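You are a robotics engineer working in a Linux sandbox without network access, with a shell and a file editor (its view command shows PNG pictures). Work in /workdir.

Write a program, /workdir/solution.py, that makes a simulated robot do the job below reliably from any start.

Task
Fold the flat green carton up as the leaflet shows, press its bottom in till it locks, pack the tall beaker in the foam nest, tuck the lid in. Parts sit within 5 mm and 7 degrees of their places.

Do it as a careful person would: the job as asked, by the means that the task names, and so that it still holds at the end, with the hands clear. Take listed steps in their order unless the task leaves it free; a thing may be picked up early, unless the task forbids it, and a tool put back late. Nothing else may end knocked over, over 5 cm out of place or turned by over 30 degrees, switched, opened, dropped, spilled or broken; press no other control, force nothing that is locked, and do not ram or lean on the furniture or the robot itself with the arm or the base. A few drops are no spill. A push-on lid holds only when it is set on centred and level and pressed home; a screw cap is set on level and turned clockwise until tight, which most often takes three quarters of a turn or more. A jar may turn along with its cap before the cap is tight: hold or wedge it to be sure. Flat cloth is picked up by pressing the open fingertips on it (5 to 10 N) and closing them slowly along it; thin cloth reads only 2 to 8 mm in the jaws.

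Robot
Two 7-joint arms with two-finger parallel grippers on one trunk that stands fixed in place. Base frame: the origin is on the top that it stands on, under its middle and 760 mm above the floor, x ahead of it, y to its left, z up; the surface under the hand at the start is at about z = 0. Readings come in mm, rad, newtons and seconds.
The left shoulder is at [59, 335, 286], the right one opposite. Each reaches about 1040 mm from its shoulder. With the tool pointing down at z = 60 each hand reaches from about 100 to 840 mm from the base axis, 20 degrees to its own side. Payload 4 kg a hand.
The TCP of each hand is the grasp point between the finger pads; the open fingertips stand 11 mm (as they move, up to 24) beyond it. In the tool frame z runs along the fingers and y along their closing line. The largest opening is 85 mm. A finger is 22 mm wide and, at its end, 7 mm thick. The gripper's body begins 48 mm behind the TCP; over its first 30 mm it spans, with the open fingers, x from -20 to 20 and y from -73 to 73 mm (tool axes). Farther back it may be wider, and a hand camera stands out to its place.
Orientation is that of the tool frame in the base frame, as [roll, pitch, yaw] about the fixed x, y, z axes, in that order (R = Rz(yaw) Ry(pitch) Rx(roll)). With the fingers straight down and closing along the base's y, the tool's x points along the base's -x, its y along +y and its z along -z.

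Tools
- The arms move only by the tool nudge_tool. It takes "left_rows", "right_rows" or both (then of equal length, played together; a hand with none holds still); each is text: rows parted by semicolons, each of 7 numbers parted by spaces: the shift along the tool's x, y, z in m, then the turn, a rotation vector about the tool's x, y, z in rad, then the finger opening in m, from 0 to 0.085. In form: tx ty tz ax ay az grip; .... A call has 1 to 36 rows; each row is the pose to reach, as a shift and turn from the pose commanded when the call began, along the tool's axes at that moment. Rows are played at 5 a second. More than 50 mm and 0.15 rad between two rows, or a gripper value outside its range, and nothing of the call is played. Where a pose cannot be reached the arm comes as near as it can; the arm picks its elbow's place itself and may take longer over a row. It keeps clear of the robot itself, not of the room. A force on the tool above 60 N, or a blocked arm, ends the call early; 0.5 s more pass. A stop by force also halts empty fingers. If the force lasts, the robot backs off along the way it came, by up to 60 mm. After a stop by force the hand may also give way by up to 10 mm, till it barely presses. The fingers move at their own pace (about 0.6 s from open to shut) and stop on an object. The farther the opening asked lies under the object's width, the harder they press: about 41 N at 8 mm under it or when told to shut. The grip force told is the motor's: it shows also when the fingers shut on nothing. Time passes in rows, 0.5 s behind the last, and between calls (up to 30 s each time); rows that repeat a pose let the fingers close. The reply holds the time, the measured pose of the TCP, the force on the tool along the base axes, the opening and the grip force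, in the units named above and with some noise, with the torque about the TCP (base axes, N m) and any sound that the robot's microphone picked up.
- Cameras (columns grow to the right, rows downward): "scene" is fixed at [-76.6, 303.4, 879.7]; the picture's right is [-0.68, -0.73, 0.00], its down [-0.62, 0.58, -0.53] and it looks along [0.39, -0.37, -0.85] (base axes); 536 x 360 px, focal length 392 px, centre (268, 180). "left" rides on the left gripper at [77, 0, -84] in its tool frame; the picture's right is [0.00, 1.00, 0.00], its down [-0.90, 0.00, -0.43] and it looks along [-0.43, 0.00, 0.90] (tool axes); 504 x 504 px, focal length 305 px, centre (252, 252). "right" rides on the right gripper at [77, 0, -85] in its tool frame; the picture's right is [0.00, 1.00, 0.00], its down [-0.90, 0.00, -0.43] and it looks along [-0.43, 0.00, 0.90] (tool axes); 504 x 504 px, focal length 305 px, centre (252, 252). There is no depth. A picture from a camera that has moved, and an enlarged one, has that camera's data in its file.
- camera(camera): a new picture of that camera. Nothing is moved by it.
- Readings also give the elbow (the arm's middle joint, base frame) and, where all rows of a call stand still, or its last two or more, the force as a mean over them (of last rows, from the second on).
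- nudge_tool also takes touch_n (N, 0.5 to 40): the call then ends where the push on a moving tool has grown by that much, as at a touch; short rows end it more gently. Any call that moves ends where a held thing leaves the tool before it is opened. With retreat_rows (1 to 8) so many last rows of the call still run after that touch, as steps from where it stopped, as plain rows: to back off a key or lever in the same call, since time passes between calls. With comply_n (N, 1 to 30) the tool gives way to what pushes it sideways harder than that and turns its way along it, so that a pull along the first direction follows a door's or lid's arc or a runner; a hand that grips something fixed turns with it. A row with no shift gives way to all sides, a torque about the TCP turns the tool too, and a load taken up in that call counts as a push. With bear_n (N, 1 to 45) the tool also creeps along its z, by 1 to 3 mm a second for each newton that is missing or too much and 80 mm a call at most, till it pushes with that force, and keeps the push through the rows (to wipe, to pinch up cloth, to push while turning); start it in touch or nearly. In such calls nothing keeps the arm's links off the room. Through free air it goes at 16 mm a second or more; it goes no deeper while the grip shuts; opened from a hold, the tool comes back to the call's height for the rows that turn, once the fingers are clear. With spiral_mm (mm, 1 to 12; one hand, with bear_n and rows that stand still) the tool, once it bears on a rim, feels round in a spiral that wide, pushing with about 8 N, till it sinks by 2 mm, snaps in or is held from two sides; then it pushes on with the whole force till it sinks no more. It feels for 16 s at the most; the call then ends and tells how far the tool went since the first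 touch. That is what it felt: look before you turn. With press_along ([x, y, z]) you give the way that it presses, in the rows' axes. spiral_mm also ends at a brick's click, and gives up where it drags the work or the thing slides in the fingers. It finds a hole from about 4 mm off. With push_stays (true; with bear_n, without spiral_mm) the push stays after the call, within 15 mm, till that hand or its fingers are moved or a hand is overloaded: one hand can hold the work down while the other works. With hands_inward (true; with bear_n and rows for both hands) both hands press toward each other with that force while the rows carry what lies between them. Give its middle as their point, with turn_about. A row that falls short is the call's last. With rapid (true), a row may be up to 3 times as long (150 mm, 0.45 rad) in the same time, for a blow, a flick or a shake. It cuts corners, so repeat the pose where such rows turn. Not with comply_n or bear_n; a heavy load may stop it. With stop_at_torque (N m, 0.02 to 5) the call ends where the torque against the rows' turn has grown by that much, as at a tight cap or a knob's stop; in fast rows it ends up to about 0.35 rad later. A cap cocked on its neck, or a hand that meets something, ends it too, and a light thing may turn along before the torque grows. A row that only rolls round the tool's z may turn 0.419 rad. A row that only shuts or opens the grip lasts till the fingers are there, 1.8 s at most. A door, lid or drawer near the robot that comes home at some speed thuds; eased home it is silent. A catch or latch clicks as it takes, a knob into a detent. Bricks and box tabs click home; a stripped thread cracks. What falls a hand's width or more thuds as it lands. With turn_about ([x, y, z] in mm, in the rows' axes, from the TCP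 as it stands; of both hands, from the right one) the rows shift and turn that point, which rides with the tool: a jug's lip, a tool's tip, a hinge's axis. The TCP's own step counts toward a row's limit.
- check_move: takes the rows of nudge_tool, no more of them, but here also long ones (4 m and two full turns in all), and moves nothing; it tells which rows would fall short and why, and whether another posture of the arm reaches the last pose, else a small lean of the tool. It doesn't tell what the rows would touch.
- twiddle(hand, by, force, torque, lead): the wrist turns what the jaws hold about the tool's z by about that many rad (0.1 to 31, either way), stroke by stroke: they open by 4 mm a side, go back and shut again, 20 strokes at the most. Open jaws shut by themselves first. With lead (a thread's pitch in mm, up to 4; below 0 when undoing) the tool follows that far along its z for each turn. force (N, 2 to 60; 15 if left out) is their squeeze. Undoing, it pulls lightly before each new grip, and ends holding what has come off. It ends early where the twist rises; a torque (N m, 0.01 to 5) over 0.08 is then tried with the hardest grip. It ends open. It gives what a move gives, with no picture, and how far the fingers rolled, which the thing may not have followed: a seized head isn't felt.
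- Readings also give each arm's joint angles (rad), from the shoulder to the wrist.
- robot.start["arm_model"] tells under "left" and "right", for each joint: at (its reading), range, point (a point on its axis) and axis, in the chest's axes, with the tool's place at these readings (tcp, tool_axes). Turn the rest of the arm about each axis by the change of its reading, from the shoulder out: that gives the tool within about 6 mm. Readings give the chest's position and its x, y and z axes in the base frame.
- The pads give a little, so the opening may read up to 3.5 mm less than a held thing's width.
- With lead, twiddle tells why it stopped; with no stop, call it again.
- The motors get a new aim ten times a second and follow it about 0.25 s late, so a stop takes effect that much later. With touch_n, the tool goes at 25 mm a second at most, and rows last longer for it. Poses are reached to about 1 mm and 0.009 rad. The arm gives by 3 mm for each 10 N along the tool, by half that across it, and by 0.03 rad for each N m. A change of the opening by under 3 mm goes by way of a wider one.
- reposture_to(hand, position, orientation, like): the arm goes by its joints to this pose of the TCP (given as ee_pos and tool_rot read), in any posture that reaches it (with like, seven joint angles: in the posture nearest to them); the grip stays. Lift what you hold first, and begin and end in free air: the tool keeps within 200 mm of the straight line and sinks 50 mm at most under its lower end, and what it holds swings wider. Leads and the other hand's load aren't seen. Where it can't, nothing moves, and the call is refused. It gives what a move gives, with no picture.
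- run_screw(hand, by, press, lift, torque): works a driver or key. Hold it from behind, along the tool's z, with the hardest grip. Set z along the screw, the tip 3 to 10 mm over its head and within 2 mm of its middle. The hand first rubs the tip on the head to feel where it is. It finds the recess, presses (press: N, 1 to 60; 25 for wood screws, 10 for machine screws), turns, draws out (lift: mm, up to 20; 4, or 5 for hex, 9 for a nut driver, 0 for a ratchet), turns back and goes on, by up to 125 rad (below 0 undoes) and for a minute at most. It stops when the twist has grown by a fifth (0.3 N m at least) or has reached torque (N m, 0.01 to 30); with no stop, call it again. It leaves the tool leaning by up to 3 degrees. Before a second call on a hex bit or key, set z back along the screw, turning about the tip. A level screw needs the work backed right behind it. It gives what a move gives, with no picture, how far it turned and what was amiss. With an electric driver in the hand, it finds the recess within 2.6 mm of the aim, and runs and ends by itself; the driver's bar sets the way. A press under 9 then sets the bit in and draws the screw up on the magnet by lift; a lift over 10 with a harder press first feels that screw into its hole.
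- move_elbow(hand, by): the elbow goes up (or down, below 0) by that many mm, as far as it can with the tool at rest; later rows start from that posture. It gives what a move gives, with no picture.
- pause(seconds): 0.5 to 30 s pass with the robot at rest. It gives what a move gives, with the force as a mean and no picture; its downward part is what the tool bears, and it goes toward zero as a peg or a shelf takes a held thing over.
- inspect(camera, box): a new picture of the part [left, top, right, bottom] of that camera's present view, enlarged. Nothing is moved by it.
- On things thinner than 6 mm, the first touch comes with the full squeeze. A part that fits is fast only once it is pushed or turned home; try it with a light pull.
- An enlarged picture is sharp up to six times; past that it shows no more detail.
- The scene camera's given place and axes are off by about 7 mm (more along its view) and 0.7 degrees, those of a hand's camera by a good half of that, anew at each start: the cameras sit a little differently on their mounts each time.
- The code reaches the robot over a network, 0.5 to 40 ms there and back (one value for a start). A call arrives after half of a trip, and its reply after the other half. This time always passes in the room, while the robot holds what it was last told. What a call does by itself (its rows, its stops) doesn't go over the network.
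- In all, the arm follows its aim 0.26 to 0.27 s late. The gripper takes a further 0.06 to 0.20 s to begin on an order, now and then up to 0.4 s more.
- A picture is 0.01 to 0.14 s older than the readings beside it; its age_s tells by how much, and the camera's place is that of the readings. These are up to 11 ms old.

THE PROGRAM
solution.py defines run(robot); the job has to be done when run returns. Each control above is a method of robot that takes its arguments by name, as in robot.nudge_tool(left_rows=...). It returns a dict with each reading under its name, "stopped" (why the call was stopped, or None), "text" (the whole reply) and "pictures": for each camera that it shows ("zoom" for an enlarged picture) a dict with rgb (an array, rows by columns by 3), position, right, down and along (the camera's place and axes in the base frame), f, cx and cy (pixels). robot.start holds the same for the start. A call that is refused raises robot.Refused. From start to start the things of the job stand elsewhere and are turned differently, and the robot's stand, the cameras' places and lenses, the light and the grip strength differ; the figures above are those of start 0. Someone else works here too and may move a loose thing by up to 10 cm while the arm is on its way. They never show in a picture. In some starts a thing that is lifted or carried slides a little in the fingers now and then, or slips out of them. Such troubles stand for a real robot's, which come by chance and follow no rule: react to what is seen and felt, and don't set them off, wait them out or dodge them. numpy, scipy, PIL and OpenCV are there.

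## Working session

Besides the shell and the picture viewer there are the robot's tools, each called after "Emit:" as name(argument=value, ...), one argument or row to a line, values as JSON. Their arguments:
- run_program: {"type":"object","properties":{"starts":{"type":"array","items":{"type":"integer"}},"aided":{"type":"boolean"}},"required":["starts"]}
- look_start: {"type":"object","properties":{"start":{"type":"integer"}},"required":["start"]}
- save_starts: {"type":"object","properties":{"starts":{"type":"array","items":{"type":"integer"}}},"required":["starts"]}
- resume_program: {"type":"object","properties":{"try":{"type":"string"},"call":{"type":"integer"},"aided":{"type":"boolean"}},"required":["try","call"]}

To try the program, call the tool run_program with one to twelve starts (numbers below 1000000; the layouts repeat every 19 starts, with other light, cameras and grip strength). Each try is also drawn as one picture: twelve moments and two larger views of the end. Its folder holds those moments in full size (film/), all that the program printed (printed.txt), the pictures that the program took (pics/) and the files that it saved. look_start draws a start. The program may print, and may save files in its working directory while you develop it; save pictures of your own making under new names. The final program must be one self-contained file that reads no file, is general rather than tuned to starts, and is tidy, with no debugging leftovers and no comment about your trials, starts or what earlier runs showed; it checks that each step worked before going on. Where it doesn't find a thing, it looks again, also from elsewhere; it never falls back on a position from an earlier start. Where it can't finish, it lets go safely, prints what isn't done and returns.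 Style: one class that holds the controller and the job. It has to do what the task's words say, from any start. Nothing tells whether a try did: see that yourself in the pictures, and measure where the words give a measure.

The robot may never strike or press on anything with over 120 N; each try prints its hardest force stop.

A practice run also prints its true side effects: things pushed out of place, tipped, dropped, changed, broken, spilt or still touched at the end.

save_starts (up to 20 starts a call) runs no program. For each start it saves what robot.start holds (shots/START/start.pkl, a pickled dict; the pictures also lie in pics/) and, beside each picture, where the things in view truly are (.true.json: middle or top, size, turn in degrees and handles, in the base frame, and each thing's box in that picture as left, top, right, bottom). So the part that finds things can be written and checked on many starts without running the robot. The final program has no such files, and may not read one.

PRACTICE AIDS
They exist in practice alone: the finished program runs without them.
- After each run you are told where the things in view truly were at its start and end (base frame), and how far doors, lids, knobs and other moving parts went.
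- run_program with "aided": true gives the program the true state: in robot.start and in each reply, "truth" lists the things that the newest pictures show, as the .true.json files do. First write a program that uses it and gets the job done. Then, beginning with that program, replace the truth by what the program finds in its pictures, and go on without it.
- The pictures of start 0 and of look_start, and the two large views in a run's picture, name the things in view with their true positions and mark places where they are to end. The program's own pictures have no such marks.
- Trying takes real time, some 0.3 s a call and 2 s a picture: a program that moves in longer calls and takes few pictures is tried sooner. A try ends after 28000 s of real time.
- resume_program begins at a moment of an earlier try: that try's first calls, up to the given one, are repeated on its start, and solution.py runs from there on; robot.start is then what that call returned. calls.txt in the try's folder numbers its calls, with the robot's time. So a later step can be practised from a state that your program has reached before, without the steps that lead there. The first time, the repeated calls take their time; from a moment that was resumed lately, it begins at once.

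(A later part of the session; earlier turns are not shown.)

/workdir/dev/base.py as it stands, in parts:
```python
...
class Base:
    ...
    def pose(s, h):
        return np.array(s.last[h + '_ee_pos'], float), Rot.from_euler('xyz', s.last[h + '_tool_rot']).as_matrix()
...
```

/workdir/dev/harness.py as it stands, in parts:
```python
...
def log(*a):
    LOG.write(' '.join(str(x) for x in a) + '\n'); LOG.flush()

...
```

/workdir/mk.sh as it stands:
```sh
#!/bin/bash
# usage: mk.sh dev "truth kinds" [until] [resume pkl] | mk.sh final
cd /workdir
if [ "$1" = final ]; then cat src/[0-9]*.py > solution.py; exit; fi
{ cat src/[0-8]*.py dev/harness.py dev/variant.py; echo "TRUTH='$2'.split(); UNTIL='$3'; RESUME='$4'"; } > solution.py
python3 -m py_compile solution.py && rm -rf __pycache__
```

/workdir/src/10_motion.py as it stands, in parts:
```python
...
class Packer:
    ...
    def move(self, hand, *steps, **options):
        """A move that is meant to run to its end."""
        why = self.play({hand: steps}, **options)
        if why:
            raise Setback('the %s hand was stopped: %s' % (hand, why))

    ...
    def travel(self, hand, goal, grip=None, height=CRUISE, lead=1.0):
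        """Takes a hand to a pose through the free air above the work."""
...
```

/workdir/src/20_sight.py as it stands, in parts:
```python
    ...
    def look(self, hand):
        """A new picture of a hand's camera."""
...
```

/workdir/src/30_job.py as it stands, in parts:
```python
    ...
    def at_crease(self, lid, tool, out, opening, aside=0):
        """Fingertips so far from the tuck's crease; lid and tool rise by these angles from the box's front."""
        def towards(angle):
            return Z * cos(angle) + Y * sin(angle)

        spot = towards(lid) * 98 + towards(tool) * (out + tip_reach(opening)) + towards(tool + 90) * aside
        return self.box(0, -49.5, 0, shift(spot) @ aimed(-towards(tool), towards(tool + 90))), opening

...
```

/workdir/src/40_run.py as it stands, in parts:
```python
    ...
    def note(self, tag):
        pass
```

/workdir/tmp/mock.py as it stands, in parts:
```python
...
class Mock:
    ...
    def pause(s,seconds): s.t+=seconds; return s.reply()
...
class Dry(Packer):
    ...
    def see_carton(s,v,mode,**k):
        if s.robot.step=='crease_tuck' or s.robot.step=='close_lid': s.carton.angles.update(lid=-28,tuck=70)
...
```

```bash
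cd /workdir && cat > tmp/lg.sh <<'EOF'
#!/bin/bash
# lg.sh run from to : compact log
sed -n "/^${2:-survey}/,/^${3:-zzz}/p" /workdir/runs/$1/log.txt | sed -E 's/ +/ /g; s/\[ /[/g; s/\.0([],) ])/\1/g; s/\. / /g; s/\.\]/]/g; s/notched/n/; s/hook/h/g; s/tongue/tg/; s/dust/d/g; s/the commanded pose.*//; s/stopped in row/row/' | cut -c1-${4:-210}
EOF
chmod +x tmp/lg.sh; tmp/lg.sh 032_start0
```

```text
survey call 0 t 0.0
pick_carton call 20 t 19.8
 plan (array([0., 0., 0]), 1, -15)
 see lying [0 0 0] [0 0 0] c24 t30 tube=4 ([248, 69, 0], 44, 0) F [0.1 0 -0.1] [-0.3 0.1 0.1] op 48.4 85.7
open_tube call 33 t 45.7
 see held [3 -6 15] [13 0 -0] c40 t56 lid=-7 n=8 tube=10 ([511, -54, 412], 175, 14) F [-0.1 -0.2 -0.6] [0.2 -0.1 0.1] op 26.2 69.6
 in c45 t62 lid=-3 n=9 tube=10 ([511, -54, 411], 175, 13) F [0 0.9 -0.9] [-0.6 0.4 0.7] op 26.2 24.2
 level c46 t64 d1=-20 lid=-3 n=10 tube=8 ([515, -46, 411], 176, 12) F [0.6 11.5 -1.8] [-1.2 -10.7 1.4] op 26.2 4.3
 30 c47 t67 d1=-22 lid=-2 n=15 tube=44 ([467, -59, 355], 169, 9) F [-4.9 0.4 -1.8] [4.1 0.5 0.3] op 26.4 5.6
 shut c49 t70 d1=-22 lid=-2 n=12 tube=60 ([451, -62, 346], 170, 12) F [-4.5 0.9 -2.9] [4.6 -0.1 2.5] op 26.7 0.9
fold_bottom call 51 t 73.5
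 see held [13 -4 -1] [0 -1 -5] c56 t81 d1=-22 lid=-2 n=9 tube=60 ([448, -64, 344], 170, 13) F [0.1 -0 -0.1] [-0 0.2 0.2] op 0.2 0.9
 n c58 t87 d1=-21 h1=-8 lid=-2 notched=172 tube=82 ([416, -59, 335], 170, 12) F [0.6 1.1 -0.7] [-0.3 -1.1 3.5] op 0.2 0.9
 see held [0 0 0] [0 1 -0] c62 t92 d1=-21 h1=-8 lid=-2 n=172 tube=80 ([417, -61, 333], 170, 13) F [-0.3 0.2 -0 ] [-0 0.1 -0.1] op 0.2 0.9
 h c64 t99 d1=-21 h1=156 lid=-2 n=120 tube=91 ([398, -58, 331], 170, 13) F [0.3 0 -0.2] [-0.4 -0.1 -0.1] op 0.2 0.9
 h c67 t108 d1=-21 h1=80 h2=167 lid=-2 n=120 tube=89 ([403, -59, 331], 170, 13) F [-0.1 0.2 -0.4] [0.1 -0.2 0.2] op 0.2 0.9
 see held [0 -0 -1] [-0 0 0] c71 t112 d1=-21 h1=72 h2=86 lid=-2 n=107 tube=89 ([402, -59, 331], 170, 13) F [0.1 0.1 -0.1] [0.3 0 0.2] op 0.2 0.9
 t30 c73 t117 d1=-21 h1=74 h2=86 lid=-2 n=107 tg=18 tube=88 ([404, -58, 335], 170, 12) F [1.7 4 -7.8] [-1 -3.1 7.2] op 0.2 0.9
 t c75 t121 d1=-21 h1=116 h2=115 lid=-2 n=120 tg=111 tube=89 ([402, -60, 332], 170, 13) F [-0.1 0.4 0 ] [0 -0.6 0.4] op 0.2 0.9
 see held [-0 0 0] [-0 0 0] c79 t125 d1=-21 h1=109 h2=110 lid=-2 n=112 tg=106 tube=89 ([402, -59, 331], 170, 13) F [-0.1 -0 -0.2] [0 -0.1 -0.3] op 0.2 0.9
stand_box call 79 t 124.9
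 call 88 nudge_tool ["row 8 (right hand): the force on the tool changed by as much as was asked; 
 down c89 t154 d1=-21 h1=90 h2=90 n=90 tg=90 tube=89 ([390, 161, 60], 179, 90) F [-0 -0 0] [0 -0.2 0.2] op 85.3 0.9
pack_nest call 93 t 164.8
 see standing [-2 -1 5] [-0 -0 -0] c96 t168 d1=-21 tube=89 ([390, 164, 60], 180, 90) F [-0.1 0.1 -0.2] [-0.1 0.2 0.1] op 85.3 84.7
 see nest [0 0 0] c102 t182 d1=-22 tube=89 ([392, 164, 60], 179, 90) F [-0.1 0.2 0.2] [0 0.1 0.1] op 42.1 84.7 ('nest', [198, -94, 32], 0)
 see standing [-4 0 0] [0 -1 -0] c111 t195 d1=-22 tube=89 ([392, 164, 60], 179, 90) F [-0.1 0.1 -0.2] [0.2 -0.2 -0 ] op 15.6 84.7
 see nest [1 -2 -0] c111 t195 d1=-22 tube=89 ([392, 164, 60], 179, 90) F [-0.1 0.1 -0.2] [0.2 -0.2 -0 ] op 15.6 84.7 ('nest', [387, 255, 229], 0)
 nest False c116 t202 d1=-22 h2=90 n=90 tg=90 tube=89 ([392, 164, 60], 179, 90) F [-0.1 0.3 -0.1] [0.7 0.3 0.7] op 15.6 84.7 ('nest', [390, 212, 147], 5)
 nest False c117 t204 d1=-22 h2=90 n=90 tg=90 tube=89 ([392, 164, 60], 179, 90) F [-0.8 0.3 -0.4] [1.5 0.6 -0.5] op 15.6 84.7 ('nest', [391, 214, 112], 0)
 see standing [0 0 0] [0 0 0] c122 t212 d1=-22 tube=89 ([392, 164, 60], 179, 90) F [0.1 -0 -0.1] [-0 -0.1 0.2] op 85.1 84.7
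 see nest [1 -1 -0] c122 t212 d1=-22 tube=89 ([392, 164, 60], 179, 90) F [0.1 -0 -0.1] [-0 -0.1 0.2] op 85.1 84.7 ('nest', [391, 213, 28], 2)
pack_beaker call 122 t 211.6
 see beaker [0 0 0] c125 t216 ([392, 164, 60], 179, 90) F [0.2 0 0.1] [-0.1 0.2 0 ] op 79.7 84.7 ('beaker', [344, -71, 54], 0)
 see standing [0 0 0] [0 0 0] c134 t228 d1=-22 tube=89 ([392, 164, 60], 179, 90) F [-0.3 0.1 -1.3] [0.1 -0.3 0.1] op 55.8 84.7
 see beaker [2 2 -1] c134 t228 d1=-22 tube=89 ([392, 164, 60], 179, 90) F [-0.3 0.1 -1.3] [0.1 -0.3 0.1] op 55.8 84.7 ('beaker', [392, 240, 227], 0)
 call 139 nudge_tool ["row 2 (left hand): the force on the tool changed by as much as was asked; 
 beaker True c140 t235 d1=-22 h2=90 n=90 tg=90 tube=89 ([392, 164, 60], 179, 90) F [0.6 0.3 1.2] [-0.2 0 0 ] op 55.8 84.7 ('beaker', [389, 214, 110], 0)
 see standing [0 0 0] [0 0 0] c145 t242 d1=-22 tube=89 ([392, 164, 60], 179, 90) F [-0 0 -0.4] [0.1 -0.1 -0.2] op 85.3 84.7
 see beaker [5 -4 0] c145 t242 d1=-22 tube=89 ([392, 164, 60], 179, 90) F [-0 0 -0.4] [0.1 -0.1 -0.2] op 85.3 84.7 ('beaker', [395, 210, 61], 2)
crease_tuck call 145 t 241.9
 pinch c148 t249 d1=-22 tube=89 ([392, 164, 60], 179, 90) F [-0 0 0.1] [-0.1 0 -0.2] op 0.7 84.7
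 bent c149 t252 d1=-22 lid=-54 tg=90 tube=89 tuck=129 ([394, 164, 60], 179, 90) F [0.3 0.1 0.1] [0.2 0.1 -0.3] op 0.7 84.7
 see standing [-2 0 0] [0 0 0] c154 t261 d1=-22 lid=-30 tube=89 tuck=51 ([394, 164, 60], 179, 90) F [0.1 0.1 0.1] [-0.1 -0.1 -0.2] op 85.3 84.7
 10 c156 t267 d1=-22 lid=-30 tube=89 tuck=51 ([394, 164, 60], 179, 90) F [-0.4 0 0 ] [-0.5 -0.3 0.7] op 24.6 84.7
 2 c157 t268 d1=-22 lid=-30 tube=89 tuck=51 ([394, 164, 60], 179, 90) F [-0.2 0.6 -0.5] [-0.9 0.3 1.2] op 24.6 84.7
 -4 c158 t269 d1=-22 lid=-30 tube=89 tuck=51 ([394, 164, 60], 179, 90) F [0.3 -0.3 0.4] [0.4 -0.2 0.3] op 24.6 84.7
 -9 c159 t270 d1=-22 lid=-30 tube=89 tuck=51 ([394, 164, 60], 179, 90) F [-0.1 -0.3 0 ] [-1 0.8 -0.4] op 21.7 84.7
 -14 c160 t271 d1=-22 lid=-29 tube=89 tuck=51 ([394, 164, 60], 179, 90) F [0.7 -0.5 -0.2] [0.8 0.2 -0.7] op 17.6 84.7
 -20 c161 t272 d1=-22 lid=-32 tube=89 tuck=40 ([394, 169, 60], 179, 90) F [0.7 -0.2 0.1] [0.2 -0.5 -0.2] op 11.6 84.7
 -22 c162 t273 d1=-22 lid=-32 tube=89 tuck=4 ([394, 169, 60], 179, 90) F [0.4 -0.2 3.7] [0 -0.3 -0.1] op 1.3 84.7
 sq c163 t275 d1=-22 lid=-32 tube=89 tuck=4 ([394, 169, 60], 179, 90) F [-0.8 -0.4 4.3] [0.2 0.1 0.1] op 1.3 84.7
close_lid call 164 t 276.7
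 see standing [0 0 5] [0 0 0] c167 t282 d1=-22 lid=-30 tube=89 tuck=27 ([394, 169, 60], 179, 90) F [-0.1 0 0.1] [0.4 0.5 0 ] op 84.8 84.7
 see standing [-0 0 -0] [0 0 0] c176 t296 d1=53 d2=53 lid=-30 tube=89 tuck=27 ([394, 169, 60], 179, 90) F [-0.1 -0.1 0.1] [0.2 -0 0.1] op 84.7 84.7
 lid c178 t304 d1=74 d2=75 h2=90 lid=64 n=90 tg=90 tube=89 tuck=42 ([394, 170, 60], 179, 90) F [0.8 0 -0.5] [0.1 0.1 0 ] op 0 84.7
 shut False c179 t307 d1=90 d2=90 h2=90 lid=90 n=90 tg=90 tube=89 tuck=42 ([394, 170, 60], 179, 90) F [0.4 0.3 1.5] [-0.4 0.3 -0.2] op 0 84.7
 see standing [0 0 1] [0 0 0] c183 t313 d1=59 d2=60 lid=47 tube=89 tuck=42 ([394, 170, 60], 179, 90) F [-0 -0.3 -0 ] [0.1 0 0.2] op 84.9 84.7
 end nest beaker c183 t313 d1=59 d2=60 lid=47 tube=89 tuck=42 ([394, 170, 60], 179, 90) F [-0 -0.3 -0 ] [0.1 0 0.2] op 84.9 84.7 ('nest', [396, 217, 27], 2) ('beaker', [397, 215, 61], 2)
```

```bash
cd /workdir && tmp/lg.sh 032_start4 pick; tmp/lg.sh 032_start5 pick
```

```text
pick_carton call 18 t 17.5
 plan (array([0., 0., 0]), 1, -22)
 see lying [0 0 0] [0 0 0] c21 t23 tube=4 ([346, 154, 0], -166, 0) F [-0.3 0.2 -0.2] [-0 -0.1 0 ] op 48.5 85.1
open_tube call 31 t 38.1
 see held [-1 -2 13] [11 1 -1] c38 t48 lid=-4 n=10 tube=8 ([515, -57, 413], 174, 11) F [-0.1 0.2 0.1] [0 0 0.2] op 26 70.5
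 in c43 t55 n=11 tube=9 ([515, -57, 411], 175, 10) F [-0.5 0.6 -0.1] [-0.9 0.9 -0.8] op 26 24.0
 level c44 t57 d1=-20 lid=-2 n=12 tube=8 ([519, -49, 412], 175, 9) F [1.6 12.2 -1.2] [-1.7 -12.3 0.1] op 26 4.7
 30 c45 t60 d1=-9 lid=-6 n=24 tube=28 ([469, -60, 376], 158, 7) F [-4.1 1.1 -3.5] [4.1 -2.5 2 ] op 27.2 8.2
 shut c47 t68 d1=-7 lid=-9 n=18 tube=27 ([457, -65, 372], 153, 10) F [-5.8 -0.9 -2.8] [6 0.9 2.6] op 27 9.7
fold_bottom call 49 t 71.3
 see held [36 -17 -0] [-0 -0 -21] c54 t79 d1=-7 h1=-21 lid=-8 n=23 tube=34 ([455, -70, 375], 153, 11) F [0.2 -0.2 -0.2] [-0.1 0 -0.2] op 0 0.6
 n c56 t84 d1=-6 h1=-21 lid=-3 notched=172 tube=82 ([396, -48, 330], 153, 10) F [0.3 0.3 -0.4] [-0.5 0.1 1.9] op 0 0.6
 see held [-0 0 1] [0 0 0] c60 t88 d1=-6 h1=-21 lid=-3 n=172 tube=80 ([398, -50, 330], 153, 11) F [0.3 -0.1 -0.1] [0.1 -0.3 -0.3] op 0 0.6
 h c62 t95 d1=-6 h1=159 lid=-3 n=120 tube=91 ([381, -42, 327], 153, 11) F [0.4 -0.1 -0.4] [-0.6 0.2 -0.5] op 0 0.6
 call 64 nudge_tool ['the left wrist leant on something, up to 20 N']
 h c65 t104 d1=-6 h1=82 h2=137 lid=-3 n=116 tube=88 ([390, -49, 328], 152, 12) F [-3.3 3.5 -0.1] [3.6 -3.6 -0.6] op 0 0.6
 see held [0 -0 -1] [-0 -0 -1] c69 t108 d1=-6 h1=82 h2=71 lid=-3 n=117 tube=89 ([385, -44, 327], 153, 11) F [0 -0.3 -0.1] [0.5 0.1 -0.3] op 0 0.6
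 t30 c71 t113 d1=-6 h1=82 h2=73 lid=-3 n=101 tg=15 tube=91 ([382, -41, 331], 153, 9) F [1.9 4 -6.6] [-1.6 -4.4 6.5] op 0 0.6
 t c73 t117 d1=-6 h1=107 h2=108 lid=-3 n=115 tg=104 tube=89 ([385, -46, 328], 153, 11) F [1 2.9 0.5] [-1.2 -2.2 0.5] op 0 0.6
 see held [-1 -0 0] [0 -0 -0] c77 t121 d1=-6 h1=86 h2=88 lid=-3 n=110 tg=48 tube=89 ([385, -44, 327], 153, 11) F [-0.1 -0.1 0.3] [0.1 0.3 -0.3] op 0 0.6
stand_box call 77 t 121.0
 call 85 nudge_tool ["row 8 (right hand): the force on the tool changed by as much as was asked; 
 down c86 t151 d1=-6 h1=90 h2=90 n=102 tg=90 tube=89 ([387, 104, 60], -179, 90) F [-0.1 -0.1 -0.2] [-0.1 0.4 0.6] op 85.4 0.6
SETBACK the right hand was stopped: a row fell short
 fail nest beaker c89 t156 d1=-6 n=102 tube=89 ([385, 107, 60], 177, 90) F [0.1 -0.1 -0.2] [0.1 0.2 0.1] op 85.4 12 ('nest', [189, -110, 32], 0) ('beaker', [320, -261, 29], 89)
 end nest beaker c89 t156 d1=-6 n=102 tube=89 ([385, 107, 60], 177, 90) F [0.1 -0.1 -0.2] [0.1 0.2 0.1] op 85.4 12 ('nest', [189, -110, 32], 0) ('beaker', [320, -261, 29], 89)
pick_carton call 17 t 16.9
 plan (array([195., 0., 0]), 1, 0)
 call 19 nudge_tool ["row 8 (left hand): the force on the tool changed by as much as was asked; 
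 see lying [8 13 -0] [0 0 6] c25 t36 ([416, 293, 0], -154, 0) F [-0.3 0.4 -0.8] [0.1 0 0.2] op 85.3 85.2
 plan (array([0., 0., 0]), 1, -15)
 see lying [0 0 0] [0 0 -0] c28 t41 tube=4 ([416, 293, 0], -154, 0) F [0.3 0.5 -0 ] [-0.2 0 0.1] op 48.1 85.2
open_tube call 37 t 56.5
 call 39 reposture_to []
 see held [0 -5 12] [10 -0 -0] c46 t72 lid=-2 n=11 tube=8 ([514, -53, 413], 175, 10) F [-0.1 0.1 -0.2] [-0.2 0.4 0.1] op 26 69.9
 in c51 t78 h1=2 lid=-2 n=12 tube=10 ([514, -53, 408], 175, 9) F [-0.2 -0.7 -0.4] [0.1 -0.5 -1 ] op 26 24.1
 level c52 t80 d1=-20 h1=-4 lid=-3 n=14 tube=7 ([517, -45, 410], 175, 8) F [1.2 12.8 -1.6] [-1 -12.7 1.6] op 26 5.8
 30 c53 t83 d1=-16 lid=-4 n=19 tube=67 ([452, -52, 334], 174, 5) F [0.2 1.2 -0.8] [0.2 -0.8 -0.9] op 26 5.8
 shut c55 t86 d1=-20 n=12 tube=87 ([420, -57, 329], 174, 9) F [-0.7 0.7 -1.6] [0.4 -0.7 1 ] op 26 0.5
fold_bottom call 57 t 89.0
 see held [1 -1 -2] [-0 -0 -1] c62 t96 d1=-20 n=7 tube=87 ([420, -58, 328], 174, 10) F [-0.1 -0.1 0.1] [0 0 -0.1] op 0.2 0.5
 n c64 t101 d1=-16 lid=-3 notched=91 tube=89 ([410, -79, 332], 162, 11) F [2.6 4.8 -0.7] [-2.6 -5 0.5] op 0.2 0.5
 see held [3 20 1] [1 0 -12] c68 t105 d1=-16 h1=-5 lid=-3 n=62 tube=86 ([415, -80, 332], 162, 11) F [-0.4 0.1 -0 ] [0.2 0.1 0.3] op 0.2 0.5
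 h c70 t112 d1=-15 h1=37 h2=-11 lid=-3 n=90 tg=9 tube=89 ([418, -108, 340], 156, 18) F [1 24.5 -9.6] [-0.8 -24.5 9.4] op 0.2 4.0
 call 71 nudge_tool ['the left forearm leant on something, up to 9 N', 'heard: thud, thud, thud']
 call 72 nudge_tool ['the left forearm leant on something, up to 14 N']
 h c73 t121 d1=-15 h1=14 h2=-18 lid=-2 n=44 tg=-2 tube=84 ([422, -82, 333], 158, 10) F [0.1 0 0.1] [0.1 -0.1 -0.4] op 0.2 0.8
 see held [-3 1 -0] [-1 -1 -4] c77 t125 d1=-15 h1=13 h2=-18 lid=-2 n=44 tube=84 ([421, -81, 332], 158, 10) F [-0.3 -0.1 0.1] [-0.1 -0.1 -0.2] op 0.2 0.8
 call 78 nudge_tool ['the left wrist leant on something, up to 7 N']
 t30 c79 t130 d1=-15 h1=13 h2=-18 lid=-2 n=44 tg=29 tube=83 ([422, -82, 333], 158, 10) F [0.3 0.4 0 ] [0.5 0.5 0.4] op 0.2 0.8
 t c81 t134 d1=-15 h1=11 h2=-18 lid=-2 n=52 tg=108 tube=84 ([422, -82, 335], 158, 9) F [1.6 2 -3.8] [-2.7 -2.6 2.9] op 0.2 0.8
 see held [0 -0 0] [0 1 -0] c85 t138 d1=-15 h1=14 h2=-18 lid=-2 n=49 tg=53 tube=84 ([421, -82, 332], 158, 10) F [-0 0.2 -0.1] [-0.1 -0 -0.2] op 0.2 0.8
stand_box call 85 t 137.8
 call 94 nudge_tool ["row 8 (right hand): the force on the tool changed by as much as was asked; 
 down c95 t167 d1=-15 h1=76 h2=-76 n=80 tg=80 tube=94 ([358, 171, 71], 179, 92) F [0.1 0.1 -0.1] [-0.4 -0.5 3 ] op 85.4 1.2
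SETBACK the right hand was stopped: a row fell short
 fail nest beaker c98 t172 d1=-15 h1=35 h2=-38 n=55 tg=56 tube=89 ([365, 171, 104], 173, 103) F [-0 -0.1 0 ] [-0.2 0.2 0.1] op 85.4 12.1 ('nest', [166, -10, 31], 8) ('beaker', [323, 46, 54], 0)
 end nest beaker c98 t172 d1=-15 h1=35 h2=-38 n=55 tg=56 tube=89 ([365, 171, 104], 173, 103) F [-0 -0.1 0 ] [-0.2 0.2 0.1] op 85.4 12.1 ('nest', [166, -10, 31], 8) ('beaker', [323, 46, 54], 0)
```

```bash
cd /workdir
cat > dev/variant.py <<'EOF'
def variant(p):
    def crease(self=p):
        for hold in (0.5, 10, 30):
            lid = 90 - self.carton.angles['lid']; tool = lid - self.carton.angles['tuck']
            self.travel('left', *self.at_crease(lid, tool, 45, 30), height=260)
            self.move('left', self.at_crease(lid, tool, 7, 30), speed=10)
            self.move('left', 0, 0, 0); self.note('pinch')
            arc = [self.at_crease(lid + (150 - lid) * part, tool + (6 - tool) * part, 7, 0) for part in np.linspace(0, 1, 12)]
            self.move('left', *arc, speed=15); self.note('bent')
            self.reading = self.robot.pause(seconds=hold); self.note('held')
            self.move('left', self.at_crease(140, 15, 7, 0), self.at_crease(128, 30, 7, 0), speed=10); self.note('back')
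            self.move('left', self.at_crease(128, 30, 7, 30), self.at_crease(128, 30, 70, 30), speed=15); self.note('out')
            self.see_carton([self.look('left')], 'standing')
    p.crease_tuck = crease
EOF
./mk.sh dev "things carton nest beaker" close_lid 032_start0/ckpt_crease_tuck.pkl; sed -n 144,147p runs/032_start0/calls.txt; head -3 runs/032_start0/calls.txt; sed -n 86,92p runs/032_start4/calls.txt
```

```text
144 241.9 s pause
145 241.9 s camera
146 245.8 s nudge_tool
147 247.1 s nudge_tool
1 2.0 s nudge_tool
2 3.2 s move_elbow
3 4.2 s pause
86 150.7 s pause
87 151.8 s nudge_tool
88 155.5 s nudge_tool
89 156.5 s pause
```

Emit:
resume_program(
  try="032_start0",
  call=145,
  aided=true,
)

```text
start 0: the program crashed; ended at 242 s after 0 calls; force stops 0; side effects: none; picture: runs/033_start0/film.png
truly, at the start (base frame, mm): green beaker carton middle [248.0, 69.0, 0.0], turned 44.0 degrees; foam nest middle [198.0, -94.0, 32.0], turned -68.0 degrees; tall beaker middle [344.0, -71.0, 54.0], turned -138.0 degrees; tuck flap middle [557.0, 163.0, 235.0], turned to 63.0 degrees (shut 90.0, open 0.0); front wall middle [561.0, 163.0, 178.0], turned to 89.9 degrees (shut 0.0, open 90.0); lid middle [610.0, 163.0, 242.0], turned to 87.2 degrees (shut 90.0, open -15.0); other side wall middle [611.0, 217.0, 180.0], turned to 89.9 degrees (shut 0.0, open 90.0); tuck flap middle [563.0, 167.0, 111.0], turned to 58.0 degrees (shut 90.0, open 0.0); notched bottom flap middle [591.0, 163.0, 122.0], turned to 89.9 degrees (shut 90.0, open 0.0); tuck flap middle [570.0, 285.0, 133.0], turned to 86.0 degrees (shut 90.0, open 0.0); second dust flap middle [613.0, 81.0, 242.0], turned to 80.0 degrees (shut 90.0, open 0.0); other side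 wall middle [616.0, 101.0, 179.0], turned to 89.9 degrees (shut 0.0, open 90.0); first dust flap middle [614.0, -106.0, 242.0], turned to 80.0 degrees (shut 90.0, open 0.0); tuck flap middle [572.0, -71.0, 270.0], turned to 78.0 degrees (shut 90.0, open 0.0); tuck flap middle [570.0, 46.0, 267.0], turned to 87.0 degrees (shut 90.0, open 0.0); lid middle [617.0, 167.0, 120.0], turned to 90.1 degrees (shut 90.0, open -15.0)
truly, at the end (base frame, mm): green beaker carton middle [392.0, 164.0, 60.0], turned 179.0 degrees; foam nest middle [393.0, 212.0, 27.0], turned -1.0 degrees; tall beaker middle [395.0, 210.0, 61.0], turned -169.0 degrees; green beaker carton tuck flap middle [392.0, 163.0, 227.0], turned to -0.2 degrees (shut 90.0, open 0.0); green beaker carton lid middle [392.0, 164.0, 169.0], turned to -0.7 degrees (shut 90.0, open 0.0); green beaker carton second dust flap middle [447.0, 216.0, 139.0], turned to -1.5 degrees (shut 90.0, open 0.0); green beaker carton first dust flap middle [330.0, 217.0, 137.0], turned to -21.9 degrees (shut 90.0, open 0.0); tuck flap middle [557.0, 163.0, 235.0], turned to 63.0 degrees (shut 90.0, open 0.0); front wall middle [561.0, 163.0, 178.0], turned to 89.9 degrees (shut 0.0, open 90.0); lid middle [610.0, 163.0, 242.0], turned to 87.2 degrees (shut 90.0, open -15.0); tuck flap middle [570.0, 285.0, 133.0], turned to 86.0 degrees (shut 90.0, open 0.0); other side wall middle [611.0, 217.0, 180.0], turned to 89.9 degrees (shut 0.0, open 90.0); green beaker carton front wall middle [391.0, 263.0, 58.0], turned to 89.0 degrees (shut 90.0, open 4.0); green beaker carton side wall middle [337.0, 214.0, 59.0], turned to 89.0 degrees (shut 90.0, open 4.0); green beaker carton other side wall middle [446.0, 213.0, 59.0], turned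 to 89.0 degrees (shut 90.0, open 4.0); tuck flap middle [570.0, 46.0, 267.0], turned to 87.0 degrees (shut 90.0, open 0.0)
truly, parts that move: tuck flap turns from 90 (shut) to 0 (open) degrees: 63 at the start, 63 to 63 on the way, 63 at the end; front wall turns from 0 (shut) to 90 (open) degrees: 89.9 at the start, 89.9 to 90 on the way, 89.9 at the end; lid turns from 90 (shut) to -15 (open) degrees: 87.2 at the start, 87.2 to 87.2 on the way, 87.2 at the end; other side wall turns from 0 (shut) to 90 (open) degrees: 89.9 at the start, 89.9 to 89.9 on the way, 89.9 at the end; tuck flap turns from 90 (shut) to 0 (open) degrees: 58 at the start, 58 to 58 on the way, 58 at the end; notched bottom flap turns from 90 (shut) to 0 (open) degrees: 89.9 at the start, 89.8 to 89.9 on the way, 89.8 at the end; tuck flap turns from 90 (shut) to 0 (open) degrees: 86 at the start, 86 to 86 on the way, 86 at the end; second dust flap turns from 90 (shut) to 0 (open) degrees: 80 at the start, 80 to 80 on the way, 80 at the end
Traceback (most recent call last):
  File "solution.py", line 1074, in run
    p.checkpoint(name)
    ~~~~~~~~~~~~^^^^^^
  File "solution.py", line 1058, in checkpoint
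    pickle.dump({k: v for k, v in vars(s).items() if k not in ('robot', 'truths')} | dict(calls=s.robot.calls, truth=s.robot.truth), open('ckpt_%s.pkl' % name, 'wb'))
    ~~~~~~~~~~~^^^^^^^^^^^^^^^^^^^^^^^^^^^^^^^^^^^^^^^^^^^^^^^^^^^^^^^^^^^^^^^^^^^^^^^^^^^^^^^^^^^^^^^^^^^^^^^^^^^^^^^^^^^^^^^^^^^^^^^^^^^^^^^^^^^^^^^^^^^^^^^^^^^^^^^
AttributeError: Can't get local object 'variant.<locals>.crease'
```

```bash
cd /workdir; tmp/lg.sh 033_start0 crease zzz 150
```

```text
(no output)
```

```bash
cd /workdir; ls; wc -l src/* dev/*; cat mk.sh
```

```text
dev
mk.sh
pics
runs
shots
solution.py
src
start0
tmp
  136 src/00_head.py
  270 src/10_motion.py
  129 src/20_sight.py
  405 src/30_job.py
    7 src/40_run.py
  146 dev/base.py
  132 dev/harness.py
   17 dev/t1.py
   17 dev/t2.py
   30 dev/t3.py
   15 dev/t4.py
   14 dev/variant.py
 1318 total
#!/bin/bash
# usage: mk.sh dev "truth kinds" [until] [resume pkl] | mk.sh final
cd /workdir
if [ "$1" = final ]; then cat src/[0-9]*.py > solution.py; exit; fi
{ cat src/[0-8]*.py dev/harness.py dev/variant.py; echo "TRUTH='$2'.split(); UNTIL='$3'; RESUME='$4'"; } > solution.py
python3 -m py_compile solution.py && rm -rf __pycache__
```

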